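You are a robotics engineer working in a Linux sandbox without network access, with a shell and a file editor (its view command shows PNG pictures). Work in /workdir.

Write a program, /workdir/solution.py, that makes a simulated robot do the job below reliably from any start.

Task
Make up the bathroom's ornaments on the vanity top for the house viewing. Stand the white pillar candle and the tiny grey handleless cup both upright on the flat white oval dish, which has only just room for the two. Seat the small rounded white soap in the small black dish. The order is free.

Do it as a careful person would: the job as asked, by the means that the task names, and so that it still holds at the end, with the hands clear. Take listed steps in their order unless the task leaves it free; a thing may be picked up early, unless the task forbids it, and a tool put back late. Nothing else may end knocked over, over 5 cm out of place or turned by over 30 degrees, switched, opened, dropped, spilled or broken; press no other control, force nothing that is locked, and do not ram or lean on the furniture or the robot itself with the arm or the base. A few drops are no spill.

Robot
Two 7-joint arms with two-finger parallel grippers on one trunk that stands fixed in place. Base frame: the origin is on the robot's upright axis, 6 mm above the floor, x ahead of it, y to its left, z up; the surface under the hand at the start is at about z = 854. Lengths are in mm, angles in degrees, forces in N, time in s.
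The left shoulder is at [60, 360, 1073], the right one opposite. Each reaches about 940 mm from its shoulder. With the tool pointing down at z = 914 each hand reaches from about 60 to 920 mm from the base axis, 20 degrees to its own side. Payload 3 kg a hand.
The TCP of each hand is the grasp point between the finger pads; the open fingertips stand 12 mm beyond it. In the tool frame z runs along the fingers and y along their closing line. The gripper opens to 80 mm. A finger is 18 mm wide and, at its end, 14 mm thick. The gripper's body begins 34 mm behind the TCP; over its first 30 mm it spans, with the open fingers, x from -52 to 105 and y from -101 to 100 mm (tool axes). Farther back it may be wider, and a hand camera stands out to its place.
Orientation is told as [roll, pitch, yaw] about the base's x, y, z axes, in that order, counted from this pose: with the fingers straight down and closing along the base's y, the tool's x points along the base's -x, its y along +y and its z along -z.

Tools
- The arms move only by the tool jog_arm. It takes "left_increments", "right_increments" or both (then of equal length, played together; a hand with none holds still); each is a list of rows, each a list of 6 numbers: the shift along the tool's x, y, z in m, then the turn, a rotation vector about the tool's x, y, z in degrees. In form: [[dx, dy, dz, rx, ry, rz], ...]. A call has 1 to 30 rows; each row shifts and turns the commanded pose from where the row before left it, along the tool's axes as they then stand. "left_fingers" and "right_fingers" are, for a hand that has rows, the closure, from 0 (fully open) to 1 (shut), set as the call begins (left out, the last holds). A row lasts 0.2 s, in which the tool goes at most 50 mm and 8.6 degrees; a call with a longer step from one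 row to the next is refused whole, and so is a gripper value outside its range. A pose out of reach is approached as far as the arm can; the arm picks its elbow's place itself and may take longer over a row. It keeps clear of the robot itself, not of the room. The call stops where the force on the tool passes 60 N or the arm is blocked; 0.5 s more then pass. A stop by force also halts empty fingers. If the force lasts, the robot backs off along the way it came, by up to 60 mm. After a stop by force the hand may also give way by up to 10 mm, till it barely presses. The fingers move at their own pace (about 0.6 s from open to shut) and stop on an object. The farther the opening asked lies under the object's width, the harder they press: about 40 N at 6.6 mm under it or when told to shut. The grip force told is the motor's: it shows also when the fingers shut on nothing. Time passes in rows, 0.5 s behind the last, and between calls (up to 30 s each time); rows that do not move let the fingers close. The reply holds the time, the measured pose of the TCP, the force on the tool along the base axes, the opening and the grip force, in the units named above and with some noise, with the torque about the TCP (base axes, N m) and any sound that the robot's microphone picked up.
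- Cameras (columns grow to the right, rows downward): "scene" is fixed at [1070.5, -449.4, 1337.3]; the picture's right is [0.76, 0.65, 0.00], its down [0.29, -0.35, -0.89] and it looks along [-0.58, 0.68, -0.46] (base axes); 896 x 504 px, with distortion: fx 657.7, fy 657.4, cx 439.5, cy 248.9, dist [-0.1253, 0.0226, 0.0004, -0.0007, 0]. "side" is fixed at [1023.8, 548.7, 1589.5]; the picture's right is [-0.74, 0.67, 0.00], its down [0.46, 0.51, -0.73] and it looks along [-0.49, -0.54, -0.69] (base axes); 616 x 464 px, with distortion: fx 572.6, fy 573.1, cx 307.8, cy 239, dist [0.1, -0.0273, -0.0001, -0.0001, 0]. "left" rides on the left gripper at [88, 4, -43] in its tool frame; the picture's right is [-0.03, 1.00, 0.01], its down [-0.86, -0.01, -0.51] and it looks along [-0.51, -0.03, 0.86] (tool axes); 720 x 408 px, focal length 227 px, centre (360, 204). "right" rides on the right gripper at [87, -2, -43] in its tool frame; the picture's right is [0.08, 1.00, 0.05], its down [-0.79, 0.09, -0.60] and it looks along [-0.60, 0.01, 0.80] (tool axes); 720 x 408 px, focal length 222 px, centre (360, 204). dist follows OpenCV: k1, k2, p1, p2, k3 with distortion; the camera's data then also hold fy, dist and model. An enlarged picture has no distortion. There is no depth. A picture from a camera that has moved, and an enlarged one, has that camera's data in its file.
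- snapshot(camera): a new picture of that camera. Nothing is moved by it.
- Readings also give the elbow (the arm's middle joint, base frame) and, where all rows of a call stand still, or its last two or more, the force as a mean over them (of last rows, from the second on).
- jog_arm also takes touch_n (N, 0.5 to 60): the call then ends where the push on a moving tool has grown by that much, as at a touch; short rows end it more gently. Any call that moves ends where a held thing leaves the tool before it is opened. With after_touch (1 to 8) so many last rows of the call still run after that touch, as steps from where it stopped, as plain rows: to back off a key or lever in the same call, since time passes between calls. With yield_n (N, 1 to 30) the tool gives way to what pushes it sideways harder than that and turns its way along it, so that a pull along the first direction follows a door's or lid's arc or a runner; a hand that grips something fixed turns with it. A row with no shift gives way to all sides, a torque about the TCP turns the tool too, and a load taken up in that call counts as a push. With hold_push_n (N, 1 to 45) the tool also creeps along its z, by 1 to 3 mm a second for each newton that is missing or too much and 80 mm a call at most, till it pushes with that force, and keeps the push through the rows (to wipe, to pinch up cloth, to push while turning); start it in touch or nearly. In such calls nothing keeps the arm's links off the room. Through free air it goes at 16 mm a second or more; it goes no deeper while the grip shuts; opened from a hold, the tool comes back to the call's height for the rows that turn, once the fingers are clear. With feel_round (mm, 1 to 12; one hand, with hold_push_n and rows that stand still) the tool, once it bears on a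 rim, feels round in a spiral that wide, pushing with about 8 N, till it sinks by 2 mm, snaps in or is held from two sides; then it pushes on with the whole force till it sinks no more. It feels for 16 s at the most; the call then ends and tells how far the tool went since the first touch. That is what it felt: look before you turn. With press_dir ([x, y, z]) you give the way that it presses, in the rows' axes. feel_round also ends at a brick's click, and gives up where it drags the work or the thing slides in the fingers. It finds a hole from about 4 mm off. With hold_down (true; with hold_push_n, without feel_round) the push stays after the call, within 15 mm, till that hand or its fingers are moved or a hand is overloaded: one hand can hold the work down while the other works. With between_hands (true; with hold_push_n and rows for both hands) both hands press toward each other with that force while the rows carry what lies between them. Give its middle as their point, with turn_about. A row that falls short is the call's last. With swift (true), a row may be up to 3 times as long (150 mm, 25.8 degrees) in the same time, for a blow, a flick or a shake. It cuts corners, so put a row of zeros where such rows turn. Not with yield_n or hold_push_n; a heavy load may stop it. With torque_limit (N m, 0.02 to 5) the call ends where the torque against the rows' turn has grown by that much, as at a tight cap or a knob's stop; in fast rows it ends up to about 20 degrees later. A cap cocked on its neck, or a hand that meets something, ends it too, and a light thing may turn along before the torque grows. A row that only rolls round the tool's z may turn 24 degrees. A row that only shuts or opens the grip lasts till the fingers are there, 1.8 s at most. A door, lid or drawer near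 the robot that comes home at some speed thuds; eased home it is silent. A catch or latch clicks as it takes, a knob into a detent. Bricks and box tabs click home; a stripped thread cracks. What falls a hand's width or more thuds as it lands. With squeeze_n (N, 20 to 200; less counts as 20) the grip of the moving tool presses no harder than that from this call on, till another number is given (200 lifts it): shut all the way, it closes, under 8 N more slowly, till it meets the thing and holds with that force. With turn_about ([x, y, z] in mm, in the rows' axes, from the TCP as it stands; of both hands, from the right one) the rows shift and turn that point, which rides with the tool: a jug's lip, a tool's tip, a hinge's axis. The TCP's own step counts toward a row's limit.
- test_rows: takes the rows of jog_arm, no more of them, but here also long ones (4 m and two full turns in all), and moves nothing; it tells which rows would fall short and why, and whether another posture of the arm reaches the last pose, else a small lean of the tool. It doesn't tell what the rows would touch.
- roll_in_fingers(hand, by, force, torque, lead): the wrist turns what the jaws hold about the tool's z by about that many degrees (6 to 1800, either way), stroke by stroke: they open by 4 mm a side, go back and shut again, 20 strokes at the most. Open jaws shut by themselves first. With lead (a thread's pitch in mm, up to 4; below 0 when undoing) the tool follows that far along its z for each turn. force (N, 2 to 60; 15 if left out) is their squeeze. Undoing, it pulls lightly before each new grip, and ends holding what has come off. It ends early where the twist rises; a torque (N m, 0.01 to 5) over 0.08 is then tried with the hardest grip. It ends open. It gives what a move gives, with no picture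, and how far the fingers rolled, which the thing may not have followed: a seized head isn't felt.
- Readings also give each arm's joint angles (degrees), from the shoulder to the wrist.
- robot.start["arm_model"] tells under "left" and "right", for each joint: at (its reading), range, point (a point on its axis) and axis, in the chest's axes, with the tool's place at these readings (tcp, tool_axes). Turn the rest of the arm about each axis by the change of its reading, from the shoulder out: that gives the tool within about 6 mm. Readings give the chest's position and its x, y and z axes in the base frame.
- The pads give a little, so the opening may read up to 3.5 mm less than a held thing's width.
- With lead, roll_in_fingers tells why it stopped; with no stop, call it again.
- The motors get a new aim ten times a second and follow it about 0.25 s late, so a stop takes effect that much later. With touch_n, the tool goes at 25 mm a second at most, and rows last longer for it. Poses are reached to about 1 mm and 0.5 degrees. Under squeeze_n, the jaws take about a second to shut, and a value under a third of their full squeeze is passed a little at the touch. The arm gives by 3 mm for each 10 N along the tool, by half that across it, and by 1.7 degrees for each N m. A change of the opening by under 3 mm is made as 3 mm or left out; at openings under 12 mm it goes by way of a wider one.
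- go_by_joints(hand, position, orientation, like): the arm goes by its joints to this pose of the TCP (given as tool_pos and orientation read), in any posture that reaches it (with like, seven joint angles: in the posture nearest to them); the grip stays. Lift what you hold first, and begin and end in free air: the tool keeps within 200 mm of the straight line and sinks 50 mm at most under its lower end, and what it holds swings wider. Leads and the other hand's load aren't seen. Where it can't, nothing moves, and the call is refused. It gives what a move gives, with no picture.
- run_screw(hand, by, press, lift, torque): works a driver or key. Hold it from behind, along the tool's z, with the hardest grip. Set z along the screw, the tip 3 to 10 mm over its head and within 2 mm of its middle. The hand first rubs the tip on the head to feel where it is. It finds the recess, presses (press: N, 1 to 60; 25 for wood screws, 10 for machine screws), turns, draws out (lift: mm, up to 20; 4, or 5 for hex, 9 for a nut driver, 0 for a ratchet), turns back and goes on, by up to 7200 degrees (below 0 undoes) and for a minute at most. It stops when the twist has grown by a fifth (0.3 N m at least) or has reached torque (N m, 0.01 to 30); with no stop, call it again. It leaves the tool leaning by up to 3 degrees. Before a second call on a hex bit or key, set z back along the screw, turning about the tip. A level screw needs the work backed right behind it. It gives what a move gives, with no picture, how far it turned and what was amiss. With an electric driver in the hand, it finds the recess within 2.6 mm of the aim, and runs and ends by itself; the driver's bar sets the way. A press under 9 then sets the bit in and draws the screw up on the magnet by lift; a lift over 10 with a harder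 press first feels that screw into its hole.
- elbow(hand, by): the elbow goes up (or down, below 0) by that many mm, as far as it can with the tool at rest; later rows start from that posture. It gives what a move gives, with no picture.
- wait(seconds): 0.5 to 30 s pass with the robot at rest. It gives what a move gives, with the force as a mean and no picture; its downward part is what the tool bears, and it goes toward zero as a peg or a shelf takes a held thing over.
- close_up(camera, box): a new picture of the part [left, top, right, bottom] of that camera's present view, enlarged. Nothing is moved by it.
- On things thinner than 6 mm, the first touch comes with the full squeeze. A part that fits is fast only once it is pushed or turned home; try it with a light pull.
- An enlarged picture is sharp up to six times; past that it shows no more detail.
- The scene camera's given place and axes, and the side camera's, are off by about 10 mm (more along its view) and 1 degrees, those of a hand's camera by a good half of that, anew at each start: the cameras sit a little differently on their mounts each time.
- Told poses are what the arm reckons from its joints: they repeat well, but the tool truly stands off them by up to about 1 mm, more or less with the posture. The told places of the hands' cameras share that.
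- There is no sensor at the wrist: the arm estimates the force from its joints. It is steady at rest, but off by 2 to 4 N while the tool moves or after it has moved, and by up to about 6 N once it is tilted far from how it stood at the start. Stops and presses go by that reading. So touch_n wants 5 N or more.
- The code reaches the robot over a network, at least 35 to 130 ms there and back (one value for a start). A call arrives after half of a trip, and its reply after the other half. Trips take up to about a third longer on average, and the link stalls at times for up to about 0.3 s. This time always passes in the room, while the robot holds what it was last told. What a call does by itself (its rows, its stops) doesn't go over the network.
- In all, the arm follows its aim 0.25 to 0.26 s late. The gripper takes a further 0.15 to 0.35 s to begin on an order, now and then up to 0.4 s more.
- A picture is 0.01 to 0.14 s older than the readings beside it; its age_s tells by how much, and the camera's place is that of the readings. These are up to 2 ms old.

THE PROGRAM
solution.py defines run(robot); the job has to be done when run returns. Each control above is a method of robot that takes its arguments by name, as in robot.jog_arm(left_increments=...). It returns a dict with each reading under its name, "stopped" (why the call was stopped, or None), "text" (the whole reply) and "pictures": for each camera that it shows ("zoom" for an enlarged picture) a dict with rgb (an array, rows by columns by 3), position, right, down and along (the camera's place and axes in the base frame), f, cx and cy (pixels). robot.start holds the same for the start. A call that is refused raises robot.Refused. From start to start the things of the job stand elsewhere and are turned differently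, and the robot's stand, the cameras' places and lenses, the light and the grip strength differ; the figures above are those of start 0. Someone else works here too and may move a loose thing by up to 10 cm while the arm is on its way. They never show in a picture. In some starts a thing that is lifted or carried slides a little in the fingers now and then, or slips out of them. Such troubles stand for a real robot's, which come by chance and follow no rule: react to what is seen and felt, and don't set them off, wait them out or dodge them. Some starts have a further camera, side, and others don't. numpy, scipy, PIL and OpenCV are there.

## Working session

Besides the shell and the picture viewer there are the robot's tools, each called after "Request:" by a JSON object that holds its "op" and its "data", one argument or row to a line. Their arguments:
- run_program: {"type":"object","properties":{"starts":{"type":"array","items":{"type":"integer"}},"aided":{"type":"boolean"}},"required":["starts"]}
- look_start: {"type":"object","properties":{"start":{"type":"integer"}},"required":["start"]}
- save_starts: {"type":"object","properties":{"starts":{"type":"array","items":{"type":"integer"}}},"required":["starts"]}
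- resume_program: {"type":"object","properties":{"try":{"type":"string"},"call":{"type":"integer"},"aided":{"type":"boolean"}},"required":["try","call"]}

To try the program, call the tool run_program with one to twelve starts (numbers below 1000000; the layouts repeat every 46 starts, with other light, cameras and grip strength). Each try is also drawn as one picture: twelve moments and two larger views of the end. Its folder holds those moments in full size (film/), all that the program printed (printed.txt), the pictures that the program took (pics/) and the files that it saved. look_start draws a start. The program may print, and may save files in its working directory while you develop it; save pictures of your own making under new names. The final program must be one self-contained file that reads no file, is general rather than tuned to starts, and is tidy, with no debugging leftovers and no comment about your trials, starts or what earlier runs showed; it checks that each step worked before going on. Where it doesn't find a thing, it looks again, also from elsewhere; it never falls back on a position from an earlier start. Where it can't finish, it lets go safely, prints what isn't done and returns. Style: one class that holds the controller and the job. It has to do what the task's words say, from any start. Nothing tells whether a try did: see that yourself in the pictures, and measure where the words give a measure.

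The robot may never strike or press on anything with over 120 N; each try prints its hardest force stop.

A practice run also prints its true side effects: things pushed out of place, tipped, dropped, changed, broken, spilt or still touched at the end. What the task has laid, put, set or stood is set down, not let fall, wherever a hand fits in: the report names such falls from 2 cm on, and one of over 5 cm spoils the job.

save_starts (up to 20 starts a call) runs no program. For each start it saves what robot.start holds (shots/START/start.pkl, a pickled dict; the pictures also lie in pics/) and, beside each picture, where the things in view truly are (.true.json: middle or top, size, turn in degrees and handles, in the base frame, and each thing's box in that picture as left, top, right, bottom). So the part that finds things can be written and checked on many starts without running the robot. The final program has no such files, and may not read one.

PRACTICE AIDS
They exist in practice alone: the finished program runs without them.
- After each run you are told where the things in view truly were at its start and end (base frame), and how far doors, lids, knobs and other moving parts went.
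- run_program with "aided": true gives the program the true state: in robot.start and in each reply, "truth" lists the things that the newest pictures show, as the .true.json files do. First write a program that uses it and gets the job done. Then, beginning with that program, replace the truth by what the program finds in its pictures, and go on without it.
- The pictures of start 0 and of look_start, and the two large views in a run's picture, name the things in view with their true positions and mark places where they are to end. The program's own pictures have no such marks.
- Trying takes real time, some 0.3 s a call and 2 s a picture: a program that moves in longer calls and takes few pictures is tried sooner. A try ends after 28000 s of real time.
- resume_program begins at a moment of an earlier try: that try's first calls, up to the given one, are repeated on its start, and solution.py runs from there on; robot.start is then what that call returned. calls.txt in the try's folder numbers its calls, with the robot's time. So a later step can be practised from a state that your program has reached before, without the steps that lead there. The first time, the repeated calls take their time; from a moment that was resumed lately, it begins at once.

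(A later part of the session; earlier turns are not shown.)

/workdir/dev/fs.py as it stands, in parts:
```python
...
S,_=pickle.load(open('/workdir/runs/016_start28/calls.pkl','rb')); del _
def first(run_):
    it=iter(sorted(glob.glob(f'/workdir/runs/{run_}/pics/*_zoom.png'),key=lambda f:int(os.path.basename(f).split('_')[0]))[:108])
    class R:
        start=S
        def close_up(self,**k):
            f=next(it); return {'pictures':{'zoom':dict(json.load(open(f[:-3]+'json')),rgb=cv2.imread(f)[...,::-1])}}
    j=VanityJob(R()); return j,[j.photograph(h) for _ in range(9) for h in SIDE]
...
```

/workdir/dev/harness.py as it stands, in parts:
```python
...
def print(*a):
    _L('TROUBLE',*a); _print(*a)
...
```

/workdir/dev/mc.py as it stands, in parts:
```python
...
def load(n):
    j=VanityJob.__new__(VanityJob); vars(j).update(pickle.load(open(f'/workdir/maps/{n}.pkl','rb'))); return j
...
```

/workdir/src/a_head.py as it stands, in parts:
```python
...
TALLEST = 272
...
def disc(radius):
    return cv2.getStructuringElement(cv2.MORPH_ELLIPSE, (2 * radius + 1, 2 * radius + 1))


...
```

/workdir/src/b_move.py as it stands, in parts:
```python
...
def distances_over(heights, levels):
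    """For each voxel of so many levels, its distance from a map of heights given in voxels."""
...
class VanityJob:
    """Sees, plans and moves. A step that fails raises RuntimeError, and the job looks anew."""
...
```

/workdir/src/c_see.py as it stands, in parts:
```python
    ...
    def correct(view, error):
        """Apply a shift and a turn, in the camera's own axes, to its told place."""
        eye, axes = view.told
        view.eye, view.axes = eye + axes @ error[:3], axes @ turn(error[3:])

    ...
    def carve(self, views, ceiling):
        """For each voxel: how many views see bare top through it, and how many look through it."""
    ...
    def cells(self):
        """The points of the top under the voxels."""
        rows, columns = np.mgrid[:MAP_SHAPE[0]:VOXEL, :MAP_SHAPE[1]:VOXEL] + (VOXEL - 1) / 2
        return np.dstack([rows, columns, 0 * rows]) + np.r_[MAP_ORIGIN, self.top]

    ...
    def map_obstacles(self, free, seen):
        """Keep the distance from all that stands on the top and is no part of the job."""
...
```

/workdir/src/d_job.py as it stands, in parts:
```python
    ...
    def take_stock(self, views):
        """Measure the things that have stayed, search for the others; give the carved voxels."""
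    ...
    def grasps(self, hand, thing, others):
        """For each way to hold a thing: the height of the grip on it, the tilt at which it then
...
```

Request:
{"op": "run_program", "data": {
  "starts": [33,36,39,200,201,202,203,204,205,206,207,208]
}}

```text
start 33: the program ran to its end; ended at 638 s after 862 calls; force stops 0; side effects: none; picture: runs/021_start33/film.png
truly, at the start (base frame, mm): pillar candle middle [569.0, 140.0, 890.0], turned -56.0 degrees; oval candle dish middle [761.0, 71.0, 857.0], turned -81.0 degrees; votive cup middle [642.0, -29.0, 877.0], turned -89.0 degrees; guest soap middle [746.0, 229.0, 870.0], turned -5.0 degrees; guest soap dish top [794.0, -151.0, 855.0], turned 112.0 degrees; lid middle [657.0, -139.0, 981.0], turned 96.0 degrees; funnel middle [662.0, 409.0, 914.0], turned 41.0 degrees; medicine bottle middle [657.0, -139.0, 919.0], turned 96.0 degrees; small soap dish middle [794.0, -151.0, 857.0], turned 112.0 degrees; measuring jug middle [875.0, 542.0, 924.0], turned -54.0 degrees; face cloth middle [947.0, 268.0, 854.0], its own corners [[1112.0, 143.0, 854.0], [1074.0, 423.0, 856.0], [791.0, 389.0, 854.0], [829.0, 110.0, 856.0]], 100% lying open
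truly, at the end (base frame, mm): pillar candle middle [764.0, 49.0, 894.0], turned -53.0 degrees; oval candle dish middle [761.0, 71.0, 857.0], turned -81.0 degrees; votive cup middle [756.0, 101.0, 881.0], turned -98.0 degrees; guest soap middle [793.0, -151.0, 874.0], turned -47.0 degrees; guest soap dish top [794.0, -151.0, 855.0], turned 112.0 degrees; fan switch middle [318.0, -730.0, 1185.0], turned to -7.0 degrees (shut -7.0, open 7.0); funnel middle [662.0, 409.0, 914.0], turned 41.0 degrees
truly, parts that move: fan switch turns from -7 (shut) to 7 (open) degrees: -7 at the start, -7 to -7 on the way, -7 at the end; hair dryer switch slides from 0 (shut) to 18 (open) mm: -0 at the start, -0 to -0 on the way, -0 at the end; top left vanity drawer slides from 0 (shut) to 615 (open) mm: 0 at the start, 0 to 0 on the way, 0 at the end; second left vanity drawer slides from 0 (shut) to 615 (open) mm: 0 at the start, 0 to 0 on the way, 0 at the end; top right vanity drawer slides from 0 (shut) to 615 (open) mm: 0 at the start, 0 to 0 on the way, 0 at the end; third left vanity drawer slides from 0 (shut) to 615 (open) mm: 0 at the start, 0 to 0 on the way, 0 at the end; second right vanity drawer slides from 0 (shut) to 615 (open) mm: 0 at the start, 0 to 0 on the way, 0 at the end
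Looking again: the cup is not where it should be.
Looking again: there is no clear way for the left hand.

start 36: the program ran to its end; ended at 388 s after 588 calls; force stops 0; side effects: none; picture: runs/021_start36/film.png
truly, at the start (base frame, mm): pillar candle middle [621.0, -13.0, 895.0], turned 88.0 degrees; oval candle dish middle [769.0, 84.0, 862.0], turned -171.0 degrees; votive cup middle [726.0, -138.0, 882.0], turned 75.0 degrees; guest soap middle [813.0, 328.0, 875.0], turned 88.0 degrees; guest soap dish top [630.0, 88.0, 860.0], turned -57.0 degrees; body lotion pump bottle pump middle [649.0, 279.0, 1055.0], slid to -0.0 (shut 0.0, open 13.0); body lotion pump bottle middle [645.0, 270.0, 945.0], turned -118.0 degrees; small soap dish middle [630.0, 88.0, 862.0], turned -57.0 degrees
truly, at the end (base frame, mm): pillar candle middle [790.0, 88.0, 899.0], turned 87.0 degrees; oval candle dish middle [769.0, 84.0, 862.0], turned -171.0 degrees; votive cup middle [740.0, 78.0, 886.0], turned 77.0 degrees; guest soap middle [813.0, 328.0, 875.0], turned 88.0 degrees; guest soap dish top [630.0, 88.0, 860.0], turned -57.0 degrees; fan switch middle [322.0, -747.0, 1190.0], turned to -7.0 degrees (shut -7.0, open 7.0); body lotion pump bottle pump middle [649.0, 279.0, 1055.0], slid to -0.0 (shut 0.0, open 13.0); body lotion pump bottle middle [645.0, 270.0, 945.0], turned -118.0 degrees
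truly, parts that move: body lotion pump bottle pump slides from 0 (shut) to 13 (open) mm: -0 at the start, -0 to -0 on the way, -0 at the end; hair dryer switch slides from 0 (shut) to 18 (open) mm: -0 at the start, -0 to -0 on the way, -0 at the end; top right vanity drawer slides from 0 (shut) to 615 (open) mm: 0 at the start, 0 to 0 on the way, 0 at the end; top left vanity drawer slides from 0 (shut) to 615 (open) mm: 0 at the start, 0 to 0 on the way, 0 at the end; second right vanity drawer slides from 0 (shut) to 615 (open) mm: 0 at the start, 0 to 0 on the way, 0 at the end; second left vanity drawer slides from 0 (shut) to 615 (open) mm: 0 at the start, 0 to 0 on the way, 0 at the end; fan switch turns from -7 (shut) to 7 (open) degrees: -7 at the start, -7 to -7 on the way, -7 at the end
Not done: the soap is not on the black dish.

start 39: the program ran to its end; ended at 660 s after 832 calls; force stops 0; side effects: none; picture: runs/021_start39/film.png
truly, at the start (base frame, mm): pillar candle middle [631.0, -53.0, 906.0], turned 89.0 degrees; oval candle dish middle [706.0, 201.0, 874.0], turned -145.0 degrees; votive cup middle [760.0, -287.0, 894.0], turned 116.0 degrees; guest soap middle [657.0, 333.0, 887.0], turned -10.0 degrees; guest soap dish top [604.0, -148.0, 872.0], turned -97.0 degrees; small soap dish middle [604.0, -148.0, 874.0], turned -97.0 degrees; hair dryer middle [980.0, -309.0, 898.0], turned 96.0 degrees
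truly, at the end (base frame, mm): pillar candle middle [725.0, 213.0, 910.0], turned 83.0 degrees; oval candle dish middle [706.0, 201.0, 874.0], turned -145.0 degrees; votive cup middle [682.0, 185.0, 898.0], turned 117.0 degrees; guest soap middle [603.0, -148.0, 891.0], turned -14.0 degrees; guest soap dish top [603.0, -148.0, 872.0], turned -97.0 degrees; fan switch middle [300.0, -763.0, 1201.0], turned to -7.0 degrees (shut -7.0, open 7.0)
truly, parts that move: fan switch turns from -7 (shut) to 7 (open) degrees: -7 at the start, -7 to -7 on the way, -7 at the end; spray bottle trigger turns from 0 (shut) to 20 (open) degrees: -0 at the start, -0 to -0 on the way, -0 at the end; hair dryer switch slides from 0 (shut) to 18 (open) mm: -0 at the start, -0 to -0 on the way, -0 at the end; top right vanity drawer slides from 0 (shut) to 615 (open) mm: 0 at the start, 0 to 0 on the way, 0 at the end; top left vanity drawer slides from 0 (shut) to 615 (open) mm: 0 at the start, 0 to 0 on the way, 0 at the end; second right vanity drawer slides from 0 (shut) to 615 (open) mm: 0 at the start, 0 to 0 on the way, 0 at the end; second left vanity drawer slides from 0 (shut) to 615 (open) mm: 0 at the start, 0 to 0 on the way, 0 at the end; third left vanity drawer slides from 0 (shut) to 615 (open) mm: 0 at the start, 0 to 0 on the way, 0 at the end
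Looking again: the cup is not where it should be.
Looking again: the candle slipped out of the fingers.
Looking again: the candle slipped out of the fingers.

start 200: the program ran to its end; ended at 407 s after 533 calls; force stops 0; side effects: none; picture: runs/021_start200/film.png
truly, at the start (base frame, mm): pillar candle middle [584.0, -296.0, 895.0], turned -81.0 degrees; oval candle dish middle [594.0, -98.0, 863.0], turned 32.0 degrees; votive cup middle [570.0, 394.0, 883.0], turned 13.0 degrees; guest soap middle [716.0, -401.0, 876.0], turned 140.0 degrees; guest soap dish top [731.0, -202.0, 861.0], turned 180.0 degrees; shower gel bottle flip lid middle [574.0, 121.0, 1038.0], turned to -0.0 degrees (shut 0.0, open 150.0); shower gel bottle middle [574.0, 121.0, 945.0], turned 52.0 degrees; shampoo cap middle [663.0, 244.0, 1068.0], turned 60.0 degrees; small soap dish middle [731.0, -202.0, 863.0], turned 180.0 degrees; hair dryer middle [906.0, -430.0, 887.0], turned 86.0 degrees; shampoo bottle middle [663.0, 244.0, 965.0], turned 60.0 degrees; hair dryer cord middle [768.0, -640.0, 865.0]
truly, at the end (base frame, mm): pillar candle middle [576.0, -109.0, 899.0], turned -84.0 degrees; oval candle dish middle [594.0, -98.0, 863.0], turned 32.0 degrees; votive cup middle [619.0, -81.0, 887.0], turned 13.0 degrees; guest soap middle [731.0, -202.0, 880.0], turned 139.0 degrees; guest soap dish top [731.0, -202.0, 861.0], turned 180.0 degrees; fan switch middle [157.0, -757.0, 1190.0], turned to -7.0 degrees (shut -7.0, open 7.0); shampoo cap middle [663.0, 244.0, 1068.0], turned 60.0 degrees; shower gel bottle flip lid middle [574.0, 121.0, 1038.0], turned to -0.0 degrees (shut 0.0, open 150.0); shampoo bottle middle [663.0, 244.0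, 965.0], turned 60.0 degrees
truly, parts that move: shower gel bottle flip lid turns from 0 (shut) to 150 (open) degrees: -0 at the start, -0 to -0 on the way, -0 at the end; fan switch turns from -7 (shut) to 7 (open) degrees: -7 at the start, -7 to -7 on the way, -7 at the end; hair dryer switch slides from 0 (shut) to 18 (open) mm: -0 at the start, -0 to -0 on the way, -0 at the end; top left vanity drawer slides from 0 (shut) to 615 (open) mm: 0 at the start, 0 to 0 on the way, 0 at the end; second left vanity drawer slides from 0 (shut) to 615 (open) mm: 0 at the start, 0 to 0 on the way, 0 at the end; top right vanity drawer slides from 0 (shut) to 615 (open) mm: 0 at the start, 0 to 0 on the way, 0 at the end; second right vanity drawer slides from 0 (shut) to 615 (open) mm: 0 at the start, 0 to 0 on the way, 0 at the end
Looking again: the soap is not where it should be.

start 201: the program ran to its end; ended at 300 s after 397 calls; force stops 0; side effects: none; picture: runs/021_start201/film.png
truly, at the start (base frame, mm): pillar candle middle [610.0, -164.0, 898.0], turned 94.0 degrees; oval candle dish middle [765.0, 119.0, 866.0], turned 51.0 degrees; votive cup middle [659.0, 200.0, 886.0], turned -24.0 degrees; guest soap middle [568.0, -408.0, 879.0], turned -9.0 degrees; guest soap dish top [667.0, -43.0, 864.0], turned 11.0 degrees; lid middle [752.0, -378.0, 1100.0], turned -58.0 degrees; toilet roll middle [706.0, 415.0, 910.0], turned 33.0 degrees; small soap dish middle [667.0, -43.0, 866.0], turned 11.0 degrees; cleaner bottle middle [752.0, -378.0, 984.0], turned -58.0 degrees; toilet roll middle [781.0, -204.0, 910.0], turned -168.0 degrees; measuring jug middle [875.0, 397.0, 933.0], turned -26.0 degrees; face cloth middle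 [981.0, 102.0, 863.0], its own corners [[1120.0, -52.0, 863.0], [1134.0, 230.0, 864.0], [850.0, 249.0, 863.0], [836.0, -33.0, 865.0]], 100% lying open; top left vanity drawer middle [845.0, 78.0, 742.0], slid to 0.0 (shut 0.0, open 615.0)
truly, at the end (base frame, mm): pillar candle middle [779.0, 136.0, 902.0], turned 104.0 degrees; oval candle dish middle [765.0, 119.0, 866.0], turned 51.0 degrees; votive cup middle [747.0, 95.0, 890.0], turned -26.0 degrees; guest soap middle [667.0, -43.0, 883.0], turned -13.0 degrees; guest soap dish top [667.0, -43.0, 864.0], turned 11.0 degrees; lid middle [752.0, -378.0, 1100.0], turned -58.0 degrees; toilet roll middle [706.0, 415.0, 910.0], turned 33.0 degrees; cleaner bottle middle [752.0, -378.0, 984.0], turned -58.0 degrees
truly, parts that move: top left vanity drawer slides from 0 (shut) to 615 (open) mm: 0 at the start, 0 to 0 on the way, 0 at the end; fan switch turns from -7 (shut) to 7 (open) degrees: -7 at the start, -7 to -7 on the way, -7 at the end; hair dryer switch slides from 0 (shut) to 18 (open) mm: -0 at the start, -0 to -0 on the way, -0 at the end; second left vanity drawer slides from 0 (shut) to 615 (open) mm: 0 at the start, 0 to 0 on the way, 0 at the end; top right vanity drawer slides from 0 (shut) to 615 (open) mm: 0 at the start, 0 to 0 on the way, 0 at the end; second right vanity drawer slides from 0 (shut) to 615 (open) mm: 0 at the start, 0 to 0 on the way, 0 at the end

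start 202: the program ran to its end; ended at 329 s after 396 calls; force stops 0; side effects: none; picture: runs/021_start202/film.png
truly, at the start (base frame, mm): pillar candle middle [607.0, 121.0, 889.0], turned -7.0 degrees; oval candle dish middle [776.0, 187.0, 856.0], turned -97.0 degrees; votive cup middle [602.0, -108.0, 876.0], turned -2.0 degrees; guest soap middle [738.0, -422.0, 869.0], turned -169.0 degrees; guest soap dish top [719.0, -38.0, 854.0], turned -171.0 degrees; shampoo cap middle [657.0, -264.0, 1061.0], turned 22.0 degrees; shampoo bottle middle [657.0, -264.0, 958.0], turned 22.0 degrees; small soap dish middle [719.0, -38.0, 856.0], turned -171.0 degrees; measuring jug middle [930.0, 289.0, 923.0], turned -32.0 degrees; sponge middle [871.0, 478.0, 867.0]
truly, at the end (base frame, mm): pillar candle middle [774.0, 164.0, 893.0], turned -4.0 degrees; oval candle dish middle [777.0, 187.0, 856.0], turned -97.0 degrees; votive cup middle [780.0, 216.0, 880.0], turned -18.0 degrees; guest soap middle [720.0, -40.0, 873.0], turned 178.0 degrees; guest soap dish top [719.0, -39.0, 854.0], turned -171.0 degrees; shampoo cap middle [657.0, -264.0, 1061.0], turned 22.0 degrees; shampoo bottle middle [657.0, -264.0, 958.0], turned 22.0 degrees
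truly, parts that move: hair dryer switch slides from 0 (shut) to 18 (open) mm: -0 at the start, -0 to -0 on the way, -0 at the end; spray bottle trigger turns from 0 (shut) to 20 (open) degrees: -0 at the start, -0 to -0 on the way, -0 at the end; top left vanity drawer slides from 0 (shut) to 615 (open) mm: 0 at the start, 0 to 0 on the way, 0 at the end; second left vanity drawer slides from 0 (shut) to 615 (open) mm: 0 at the start, 0 to 0 on the way, 0 at the end; second right vanity drawer slides from 0 (shut) to 615 (open) mm: 0 at the start, 0 to 0 on the way, 0 at the end; third right vanity drawer slides from 0 (shut) to 615 (open) mm: 0 at the start, 0 to 0 on the way, 0 at the end; third left vanity drawer slides from 0 (shut) to 615 (open) mm: 0 at the start, 0 to 0 on the way, 0 at the end

start 203: the program ran to its end; ended at 299 s after 396 calls; force stops 0; side effects: none; picture: runs/021_start203/film.png
truly, at the start (base frame, mm): pillar candle middle [684.0, 11.0, 891.0], turned 8.0 degrees; oval candle dish middle [653.0, 192.0, 859.0], turned 155.0 degrees; votive cup middle [559.0, 445.0, 879.0], turned 120.0 degrees; guest soap middle [596.0, -137.0, 872.0], turned 72.0 degrees; guest soap dish top [569.0, 66.0, 857.0], turned -169.0 degrees; toilet roll middle [663.0, -270.0, 902.0], turned 32.0 degrees; small soap dish middle [569.0, 66.0, 859.0], turned -169.0 degrees; wide-tooth comb middle [889.0, -34.0, 855.0], turned 130.0 degrees
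truly, at the end (base frame, mm): pillar candle middle [674.0, 182.0, 895.0], turned 5.0 degrees; oval candle dish middle [653.0, 192.0, 859.0], turned 155.0 degrees; votive cup middle [628.0, 205.0, 883.0], turned 118.0 degrees; guest soap middle [568.0, 66.0, 876.0], turned 101.0 degrees; guest soap dish top [569.0, 66.0, 857.0], turned -169.0 degrees; fan switch middle [268.0, -712.0, 1186.0], turned to -7.0 degrees (shut -7.0, open 7.0); toilet roll middle [663.0, -270.0, 902.0], turned 32.0 degrees
truly, parts that move: fan switch turns from -7 (shut) to 7 (open) degrees: -7 at the start, -7 to -7 on the way, -7 at the end; hair dryer switch slides from 0 (shut) to 18 (open) mm: -0 at the start, -0 to -0 on the way, -0 at the end; top right vanity drawer slides from 0 (shut) to 615 (open) mm: 0 at the start, 0 to 0 on the way, 0 at the end; spray bottle trigger turns from 0 (shut) to 20 (open) degrees: -0 at the start, -0 to -0 on the way, -0 at the end; top left vanity drawer slides from 0 (shut) to 615 (open) mm: 0 at the start, 0 to 0 on the way, 0 at the end; second left vanity drawer slides from 0 (shut) to 615 (open) mm: 0 at the start, 0 to 0 on the way, 0 at the end

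start 204: the program ran to its end; ended at 303 s after 397 calls; force stops 0; side effects: none; picture: runs/021_start204/film.png
truly, at the start (base frame, mm): pillar candle middle [545.0, 217.0, 905.0], turned 25.0 degrees; oval candle dish middle [566.0, 39.0, 873.0], turned 135.0 degrees; votive cup middle [668.0, 347.0, 893.0], turned 109.0 degrees; guest soap middle [560.0, -216.0, 886.0], turned 130.0 degrees; guest soap dish top [758.0, -33.0, 871.0], turned 51.0 degrees; lid middle [706.0, 234.0, 996.0], turned 36.0 degrees; medicine bottle middle [706.0, 234.0, 935.0], turned 36.0 degrees; toilet roll middle [707.0, 522.0, 914.0], turned -132.0 degrees; small soap dish middle [758.0, -33.0, 873.0], turned 51.0 degrees; measuring jug middle [864.0, 514.0, 939.0], turned -28.0 degrees
truly, at the end (base frame, mm): pillar candle middle [551.0, 55.0, 909.0], turned 19.0 degrees; oval candle dish middle [566.0, 39.0, 873.0], turned 135.0 degrees; votive cup middle [586.0, 19.0, 897.0], turned 108.0 degrees; guest soap middle [760.0, -35.0, 890.0], turned 140.0 degrees; guest soap dish top [758.0, -33.0, 871.0], turned 51.0 degrees; fan switch middle [276.0, -702.0, 1200.0], turned to -7.0 degrees (shut -7.0, open 7.0); toilet roll middle [707.0, 522.0, 914.0], turned -132.0 degrees; lid middle [706.0, 234.0, 996.0], turned 36.0 degrees
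truly, parts that move: fan switch turns from -7 (shut) to 7 (open) degrees: -7 at the start, -7 to -7 on the way, -7 at the end; spray bottle trigger turns from 0 (shut) to 20 (open) degrees: -0 at the start, -0 to -0 on the way, -0 at the end; hair dryer switch slides from 0 (shut) to 18 (open) mm: -0 at the start, -0 to -0 on the way, -0 at the end; top left vanity drawer slides from 0 (shut) to 615 (open) mm: 0 at the start, 0 to 0 on the way, 0 at the end; top right vanity drawer slides from 0 (shut) to 615 (open) mm: 0 at the start, 0 to 0 on the way, 0 at the end; second right vanity drawer slides from 0 (shut) to 615 (open) mm: 0 at the start, 0 to 0 on the way, 0 at the end; second left vanity drawer slides from 0 (shut) to 615 (open) mm: 0 at the start, 0 to 0 on the way, 0 at the end

start 205: the program ran to its end; ended at 317 s after 396 calls; force stops 0; side effects: none; picture: runs/021_start205/film.png
truly, at the start (base frame, mm): pillar candle middle [745.0, 152.0, 901.0], turned 5.0 degrees; oval candle dish middle [588.0, 32.0, 868.0], turned -55.0 degrees; votive cup middle [766.0, 29.0, 888.0], turned -12.0 degrees; guest soap middle [643.0, -309.0, 881.0], turned -115.0 degrees; guest soap dish top [821.0, -137.0, 866.0], turned -49.0 degrees; body lotion pump bottle pump middle [663.0, -153.0, 1061.0], slid to -0.0 (shut 0.0, open 13.0); body lotion pump bottle middle [673.0, -152.0, 951.0], turned 8.0 degrees; small soap dish middle [821.0, -137.0, 868.0], turned -49.0 degrees; hair dryer middle [950.0, -414.0, 892.0], turned 87.0 degrees; hair dryer switch middle [968.0, -457.0, 909.0], slid to -0.0 (shut 0.0, open 18.0); hair dryer cord middle [817.0, -627.0, 870.0]; wide-tooth comb middle [955.0, -180.0, 865.0], turned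 -135.0 degrees; top right vanity drawer middle [824.0, -489.0, 744.0], slid to 0.0 (shut 0.0, open 615.0)
truly, at the end (base frame, mm): pillar candle middle [599.0, 14.0, 905.0], turned 6.0 degrees; oval candle dish middle [588.0, 32.0, 868.0], turned -55.0 degrees; votive cup middle [571.0, 57.0, 892.0], turned -9.0 degrees; guest soap middle [821.0, -137.0, 885.0], turned -98.0 degrees; guest soap dish top [822.0, -137.0, 866.0], turned -49.0 degrees; fan switch middle [208.0, -757.0, 1195.0], turned to -7.0 degrees (shut -7.0, open 7.0); body lotion pump bottle pump middle [663.0, -153.0, 1061.0], slid to -0.0 (shut 0.0, open 13.0)
truly, parts that move: body lotion pump bottle pump slides from 0 (shut) to 13 (open) mm: -0 at the start, -0 to -0 on the way, -0 at the end; hair dryer switch slides from 0 (shut) to 18 (open) mm: -0 at the start, -0 to -0 on the way, -0 at the end; top right vanity drawer slides from 0 (shut) to 615 (open) mm: 0 at the start, 0 to 0 on the way, 0 at the end; fan switch turns from -7 (shut) to 7 (open) degrees: -7 at the start, -7 to -7 on the way, -7 at the end; top left vanity drawer slides from 0 (shut) to 615 (open) mm: 0 at the start, 0 to 0 on the way, 0 at the end; second left vanity drawer slides from 0 (shut) to 615 (open) mm: 0 at the start, 0 to 0 on the way, 0 at the end; third left vanity drawer slides from 0 (shut) to 615 (open) mm: 0 at the start, 0 to 0 on the way, 0 at the end; second right vanity drawer slides from 0 (shut) to 615 (open) mm: 0 at the start, 0 to 0 on the way, 0 at the end

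start 206: the program ran to its end; ended at 299 s after 397 calls; force stops 0; side effects: none; picture: runs/021_start206/film.png
truly, at the start (base frame, mm): pillar candle middle [680.0, 304.0, 889.0], turned -77.0 degrees; oval candle dish middle [710.0, 71.0, 857.0], turned 176.0 degrees; votive cup middle [612.0, -241.0, 877.0], turned 178.0 degrees; guest soap middle [786.0, -281.0, 870.0], turned -4.0 degrees; guest soap dish top [765.0, -169.0, 855.0], turned 23.0 degrees; cream cleanser flip lid middle [684.0, 506.0, 1061.0], turned to -0.0 degrees (shut 0.0, open 150.0); lid middle [559.0, -36.0, 995.0], turned -53.0 degrees; small soap dish middle [765.0, -169.0, 857.0], turned 23.0 degrees; hair spray can middle [559.0, -36.0, 928.0], turned -53.0 degrees; cream cleanser middle [684.0, 507.0, 953.0], turned -39.0 degrees; wide-tooth comb middle [897.0, -272.0, 853.0], turned -68.0 degrees; hair dryer middle [902.0, -493.0, 881.0], turned 86.0 degrees; measuring jug middle [931.0, 306.0, 923.0], turned -98.0 degrees; hair dryer switch middle [918.0, -537.0, 898.0], slid to -0.0 (shut 0.0, open 18.0)
truly, at the end (base frame, mm): pillar candle middle [732.0, 70.0, 893.0], turned -72.0 degrees; oval candle dish middle [710.0, 71.0, 857.0], turned 176.0 degrees; votive cup middle [681.0, 74.0, 881.0], turned 135.0 degrees; guest soap middle [765.0, -170.0, 874.0], turned 4.0 degrees; guest soap dish top [765.0, -169.0, 855.0], turned 23.0 degrees; cream cleanser flip lid middle [684.0, 506.0, 1061.0], turned to -0.0 degrees (shut 0.0, open 150.0); cream cleanser middle [684.0, 507.0, 953.0], turned -39.0 degrees; fan switch middle [149.0, -813.0, 1184.0], turned to -7.0 degrees (shut -7.0, open 7.0)
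truly, parts that move: cream cleanser flip lid turns from 0 (shut) to 150 (open) degrees: -0 at the start, -0 to -0 on the way, -0 at the end; hair dryer switch slides from 0 (shut) to 18 (open) mm: -0 at the start, -0 to -0 on the way, -0 at the end; fan switch turns from -7 (shut) to 7 (open) degrees: -7 at the start, -7 to -7 on the way, -7 at the end; spray bottle trigger turns from 0 (shut) to 20 (open) degrees: -0 at the start, -0 to -0 on the way, -0 at the end; top left vanity drawer slides from 0 (shut) to 615 (open) mm: 0 at the start, 0 to 0 on the way, 0 at the end; top right vanity drawer slides from 0 (shut) to 615 (open) mm: 0 at the start, 0 to 0 on the way, 0 at the end; second left vanity drawer slides from 0 (shut) to 615 (open) mm: 0 at the start, 0 to 0 on the way, 0 at the end

start 207: the program ran to its end; ended at 289 s after 395 calls; force stops 0; side effects: none; picture: runs/021_start207/film.png
truly, at the start (base frame, mm): pillar candle middle [630.0, -44.0, 889.0], turned -28.0 degrees; oval candle dish middle [738.0, 14.0, 856.0], turned -164.0 degrees; votive cup middle [854.0, 194.0, 877.0], turned 163.0 degrees; guest soap middle [797.0, -296.0, 870.0], turned 28.0 degrees; guest soap dish top [806.0, -138.0, 855.0], turned 161.0 degrees; lid middle [691.0, 297.0, 1103.0], turned 160.0 degrees; toilet cleaner bottle middle [691.0, 297.0, 982.0], turned 160.0 degrees; toilet roll middle [657.0, -239.0, 898.0], turned 152.0 degrees; small soap dish middle [806.0, -138.0, 856.0], turned 161.0 degrees; lid middle [957.0, -256.0, 978.0], turned 136.0 degrees; measuring jug middle [973.0, 320.0, 923.0], turned -47.0 degrees; polish remover bottle middle [957.0, -256.0, 917.0], turned 136.0 degrees
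truly, at the end (base frame, mm): pillar candle middle [716.0, 9.0, 893.0], turned -38.0 degrees; oval candle dish middle [738.0, 14.0, 856.0], turned -164.0 degrees; votive cup middle [769.0, 25.0, 881.0], turned 157.0 degrees; guest soap middle [806.0, -139.0, 874.0], turned 172.0 degrees; guest soap dish top [806.0, -139.0, 855.0], turned 161.0 degrees; lid middle [691.0, 297.0, 1103.0], turned 160.0 degrees; toilet cleaner bottle middle [691.0, 297.0, 982.0], turned 160.0 degrees
truly, parts that move: hair dryer switch slides from 0 (shut) to 18 (open) mm: -0 at the start, -0 to -0 on the way, -0 at the end; spray bottle trigger turns from 0 (shut) to 20 (open) degrees: -0 at the start, -0 to -0 on the way, -0 at the end; top left vanity drawer slides from 0 (shut) to 615 (open) mm: 0 at the start, 0 to 0 on the way, 0 at the end; second left vanity drawer slides from 0 (shut) to 615 (open) mm: 0 at the start, 0 to 0 on the way, 0 at the end; top right vanity drawer slides from 0 (shut) to 615 (open) mm: 0 at the start, 0 to 0 on the way, 0 at the end; second right vanity drawer slides from 0 (shut) to 615 (open) mm: 0 at the start, 0 to 0 on the way, 0 at the end

start 208: the program ran to its end; ended at 402 s after 530 calls; force stops 0; side effects: none; picture: runs/021_start208/film.png
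truly, at the start (base frame, mm): pillar candle middle [680.0, 179.0, 898.0], turned -170.0 degrees; oval candle dish middle [556.0, 79.0, 866.0], turned -12.0 degrees; votive cup middle [792.0, -180.0, 886.0], turned 83.0 degrees; guest soap middle [534.0, -215.0, 879.0], turned 87.0 degrees; guest soap dish top [654.0, -108.0, 864.0], turned 99.0 degrees; lid middle [658.0, -371.0, 1062.0], turned 148.0 degrees; mouthwash bottle middle [658.0, -371.0, 967.0], turned 148.0 degrees; box of bandages middle [668.0, 363.0, 913.0], turned 58.0 degrees; small soap dish middle [654.0, -108.0, 866.0], turned 99.0 degrees; measuring jug middle [879.0, 352.0, 933.0], turned -42.0 degrees; hair dryer middle [914.0, -443.0, 890.0], turned 88.0 degrees; wide-tooth comb middle [941.0, -191.0, 862.0], turned -77.0 degrees; face cloth middle [950.0, 96.0, 863.0], its own corners [[1094.0, -54.0, 863.0], [1099.0, 229.0, 864.0], [815.0, 239.0, 863.0], [809.0, -43.0, 865.0]], 100% lying open; sponge middle [854.0, 509.0, 876.0]
truly, at the end (base frame, mm): pillar candle middle [578.0, 74.0, 902.0], turned -160.0 degrees; oval candle dish middle [556.0, 79.0, 866.0], turned -12.0 degrees; votive cup middle [527.0, 85.0, 890.0], turned 86.0 degrees; guest soap middle [654.0, -107.0, 883.0], turned 87.0 degrees; guest soap dish top [654.0, -108.0, 864.0], turned 99.0 degrees; lid middle [658.0, -371.0, 1062.0], turned 148.0 degrees; mouthwash bottle middle [658.0, -371.0, 967.0], turned 148.0 degrees; fan switch middle [176.0, -795.0, 1193.0], turned to -7.0 degrees (shut -7.0, open 7.0); box of bandages middle [668.0, 363.0, 913.0], turned 58.0 degrees
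truly, parts that move: fan switch turns from -7 (shut) to 7 (open) degrees: -7 at the start, -7 to -7 on the way, -7 at the end; hair dryer switch slides from 0 (shut) to 18 (open) mm: -0 at the start, -0 to -0 on the way, -0 at the end; spray bottle trigger turns from 0 (shut) to 20 (open) degrees: -0 at the start, -0 to -0 on the way, -0 at the end; top left vanity drawer slides from 0 (shut) to 615 (open) mm: 0 at the start, 0 to 0 on the way, 0 at the end; second left vanity drawer slides from 0 (shut) to 615 (open) mm: 0 at the start, 0 to 0 on the way, 0 at the end; top right vanity drawer slides from 0 (shut) to 615 (open) mm: 0 at the start, 0 to 0 on the way, 0 at the end
Looking again: the cup is not where it should be.
```

```bash
cd /workdir/dev && python3 - <<'EOF'
from fs import *
j=VanityJob.__new__(VanityJob); vars(j).update(pickle.load(open('/tmp/j36.pkl','rb')))
h=(j.room==0).sum(axis=0)*4
c=j.cells()
print('     ',*['%3d'%y for y in c[0,215:325:4,1]])
for r in range(50,150,4): print('%4d '%c[r,0,0],*['%3d'%v if v else '  .' for v in h[r,215:325:4]])
# ideal map
H=np.zeros_like(h)
D=lambda x,y:np.hypot(c[...,0]-x,c[...,1]-y)
H[D(645,270)<38]=172; H[D(649,279)<28]=216; H[D(893,482)<62]=148
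j.room=distances_over(H//4,84); j.candle_end=1
t=j.things['soap']; others=[o for o in j.things.values() if o is not t]
for w in j.grasps('left',t,others): print(round(w[0]),w[1],w[2][:,3].round(),w[3].round())
EOF
```

```text
      161 177 193 209 225 241 257 273 289 305 321 337 353 369 385 401 417 433 449 465 481 497 513 529 545 561 577 593
 581    .   .   .   .   .   .   .   .   .   .   .   .   .   .   .   .   .   .   .   .   .   .   .   .   .   .   .   .
 597    .   .   .   .   .   .   .   .   .   .   .   .   .   .   .   .   .   .   .   .   .   .   .   .   .   .   .   .
 613    .   .   .   .   . 168 184 220 220   .   .   .   .   .   .   .   .   .   .   .   .   .   .   .   .   .   .   .
 629    .   .   .   .   . 176 212 268 208 208   .   .   .   .   .   .   .   .   .   .   .   .   .   .   .   .   .   .
 645    .   .   . 224  20 148 208 244 252 160   .   .   .   .   .   .   .   .   .   .   .   .   .   .   .   .   .   .
 661    .   .   . 216 180 168 184 200 184 196   . 196   .   .   .   .   .   .   .   .   .   .   .   .   .   .   .   .
 677    .   .   . 192 204 168 168 168 184 160   . 172   .   .   .   .   .   .   .   .   .   .   .   .   .   .   .   .
 693    .   .   .   .   .   .   . 160 144   .   .   .   .   .   .   .   .   .   .   .   .   .   .   .   .   .   .   .
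 709    .   .   .   .   .   .   .   .   .   .   .   .   .   .   .   .   .   .   .   .   .   .   .   .   .   .   .   .
 725    .   .   .   .   .   .   .   .   .   .   .   .   .   .   .   .   .   .   .   .   .   .   .   .   .   .   .   .
 741    .   .   .   .   .   .   .   .   .   .   .   .   .   .   .   .   .   .   .   .   .   .   .   .   .   .   .   .
 757    .   .   .   .   .   .   .   .   .   .   .   .   .   .   .   .   .   .   .   .   .   .   .   .   .   .   .   .
 773    .   .   .   .   .   .   .   .   .   .   .   .   .   .   .   .   .   .   .   .   .   .   .   .   .   .   .   .
 789    .   .   .   .   .   .   .   .   .   .   .   .   .   .   .   .   .   .   .   .   .   .   .   .   .   .   .  88
 805    .   .   .   .   .   .   .   .   .   .   .   .   .   .   .   .   .   .   .   .   .   .   .   .   .   . 104  84
 821    .   .   .   .   .   .   .   .   .   .   .   .   .   .   .   .   .   .   .   .   . 104 172 160 100  92  48  96
 837    .   .   .   .   .   .   .   .   .   .   .   .   .   .   .   .   .   .   . 180 196 208 172 152 120 108 112 104
 853    .   .   .   .   .   .   .   .   .   .   .   .   .   .   .   . 164 196 216 204 272 260 240 252 232 128 112 272
 869   12   .   .   .   .   .   .   .   .   .   .   .   .   .   .   . 112 204 204 204 272 272 272 272 272 128 272 272
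 885    .   .   .   .   .   .   .   .   .   .   .   .   .   .   . 132 128 192 172 184 272 272 272 272 272 272 272 272
 901    .   .   .   .   .   .   .   .   .   .   .   .   .   . 108 152 184 180 164 176 272 264 272 272 272 272 272 272
 917    .   .   .   .   .   .   .   .   .   .   .   .   .   .   . 160 160 136 156 164 248 232 212 240 232 272 272 272
 933    .   .   .   .   .   .   .   .   .   .   .   .   .   .   .   .  68  84 112 152 184 176 180 160 168 192 180 272
 949    .   .   .   .   .   .   .   .   .   .   .   .  12   .   .   .   .   .  52  52 144 144 144 128 108 100 148   .
 965    .   .   .   .   .   .   .   .   .   .   .   .  12   .   .   .   .   .   .  28  24   8 104  88  76  96  88 272
24 10.0 [ 81.  91. -39. -29. -19.  21.  31.  41.  51.  61.  71.] [ 6. 15. 18. 16. 19. 11. 10.  8.  6.  5.  4.]
24 -10.0 [ -89. -199. -159. -149.] [15. 19. 11. 10.]
24 20.0 [ 81.  91. 101. -69.  61.  71.] [ 3.  3.  9. 19. 12.  6.]
24 -20.0 [-89.] [12.]
24 30.0 [ 91. -79.] [17. 20.]
24 40.0 [-89.] [15.]
24 50.0 [-89.] [18.]
24 60.0 [-99.] [19.]
28 10.0 [ 81.  91. -59. -49. -39. -29. -19.  21.  31.  41.  51.  61.  71.] [ 6. 13. 19. 17. 15. 16. 20. 11. 10.  8.  6.  5.  4.]
28 -10.0 [ -89. -199. -159. -149.] [13. 20. 11. 11.]
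28 20.0 [ 81.  91. 101. -69.  61.  71.] [ 4.  4.  8. 17. 12.  7.]
28 -20.0 [-89.] [13.]
28 30.0 [-89.  91. -79.] [19. 12. 17.]
28 40.0 [-89.] [12.]
28 50.0 [-99. -89.] [22. 16.]
28 60.0 [-99.] [14.]
```

```bash
cd /workdir/dev && sed -i 's/def first(run_):/def first(run_,part=np.s_[:108]):/; s/\[0\]))\[:108\])/[0]))[part])/' fs.py && cat > t36.py <<'EOF'
from fs import *
out=[]
j=None
for part in (np.s_[:108],np.s_[-324:-216],np.s_[-216:-108],np.s_[-108:]):
    k,views=first('021_start36',part)
    if j is None: j=k
    else:
        for v in views: j.correct(v,j.mount[v.hand])
    r={0:j.take_stock(views)}
    b=[v.bare for v in views]
    for rad in (4,7):
        for v,x in zip(views,b): v.bare=cv2.morphologyEx(x,cv2.MORPH_CLOSE,disc(rad))
        r[rad]=j.carve(views,TALLEST)
    out.append({k:[np.float16(x) for x in v] for k,v in r.items()}); print(len(j.things))
j.robot=j.pattern=None
pickle.dump((vars(j),out),open('/tmp/t36.pkl','wb'))
EOF
python3 t36.py && cat > u36.py <<'EOF'
from fs import *
v,out=pickle.load(open('/tmp/t36.pkl','rb'))
j=VanityJob.__new__(VanityJob); vars(j).update(v)
t=j.things['soap']; others=[o for o in j.things.values() if o is not t]
def cost():
    w=j.grasps('left',t,others)
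    if not w: return 'none'
    b=min(w,key=lambda x:x[3].min()); return '%.0f%s n%d'%(b[3].min(),b[2][b[3].argmin(),3:].round(),sum(len(x[3]) for x in w))
for rad in (0,4,7):
    H=[];o=[]
    for r in out:
        j.map_obstacles(*map(np.float32,r[rad])); H.append((j.room==0).sum(axis=0)); o.append(cost())
    for n in (2,3):
        j.room=distances_over(np.min(H[1:1+n],axis=0),84); o.append(f'min{n} '+cost())
        j.map_obstacles(*np.sum([np.float32(r[rad]) for r in out[1:1+n]],axis=0)); o.append(f'sum{n} '+cost())
    print(rad,' | '.join(o))
EOF
python3 u36.py
```

```text
5
2
2
2
0 none | none | none | none | min2 5[80. 10.] n25 | sum2 4[70. 10.] n26 | min3 5[80. 10.] n28 | sum3 5[70. 10.] n29
4 none | none | 22[-80.  30.] n2 | none | min2 5[80. 10.] n27 | sum2 4[70. 10.] n27 | min3 5[80. 10.] n31 | sum3 4[70. 10.] n42
7 none | none | 13[80. 10.] n8 | none | min2 5[80. 10.] n28 | sum2 4[70. 10.] n27 | min3 5[80. 10.] n32 | sum3 4[70. 10.] n42
```

```bash
cd /workdir && ls runs/021_start36/pics/*_zoom.png | wc -l; grep -c close_up runs/021_start36/calls.txt; awk '{print $4}' runs/021_start36/calls.txt | uniq -c | awk '{printf "%s%s ", substr($2,1,1), $1}'; echo; python3 - <<'EOF'
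import pickle
v,out=pickle.load(open('/tmp/t36.pkl','rb')); print(v['top'],v['mount'],{n:t.foot.round() for n,t in v['things'].items()})
EOF
```

```text
504
504
j4 c12 j1 c12 j1 c12 j1 c12 j1 c12 j1 c12 j2 c12 j1 c12 j1 c12 j3 e1 c9 j1 c9 j3 e1 c9 j4 c9 j5 e1 c9 j1 c9 j3 e1 c9 j4 c9 j3 c12 g1 j1 c12 j1 c12 j1 c12 j1 c12 j1 c12 j2 c12 g1 j1 c12 j1 c12 j2 c12 g1 j1 c12 j1 c12 g1 j1 c12 j1 c12 j1 c12 j2 c12 g1 j1 c12 j1 c12 j2 c12 g1 j1 c12 j1 c12 j1 c12 j1 c12 j1 c12 j2 c12 g1 j1 c12 g1 j1 c12 j1 
857.0912176432473 {'left': array([ 0.74174665,  0.91946303,  1.84384445,  0.21313743, -0.22220288,
        0.43667899]), 'right': array([-0.86911255, -4.6963252 ,  5.53473867,  0.49992605, -0.38587455,
        0.04559574])} {'black dish': array([629.,  89., 857.]), 'soap': array([812., 328., 855.])}
```

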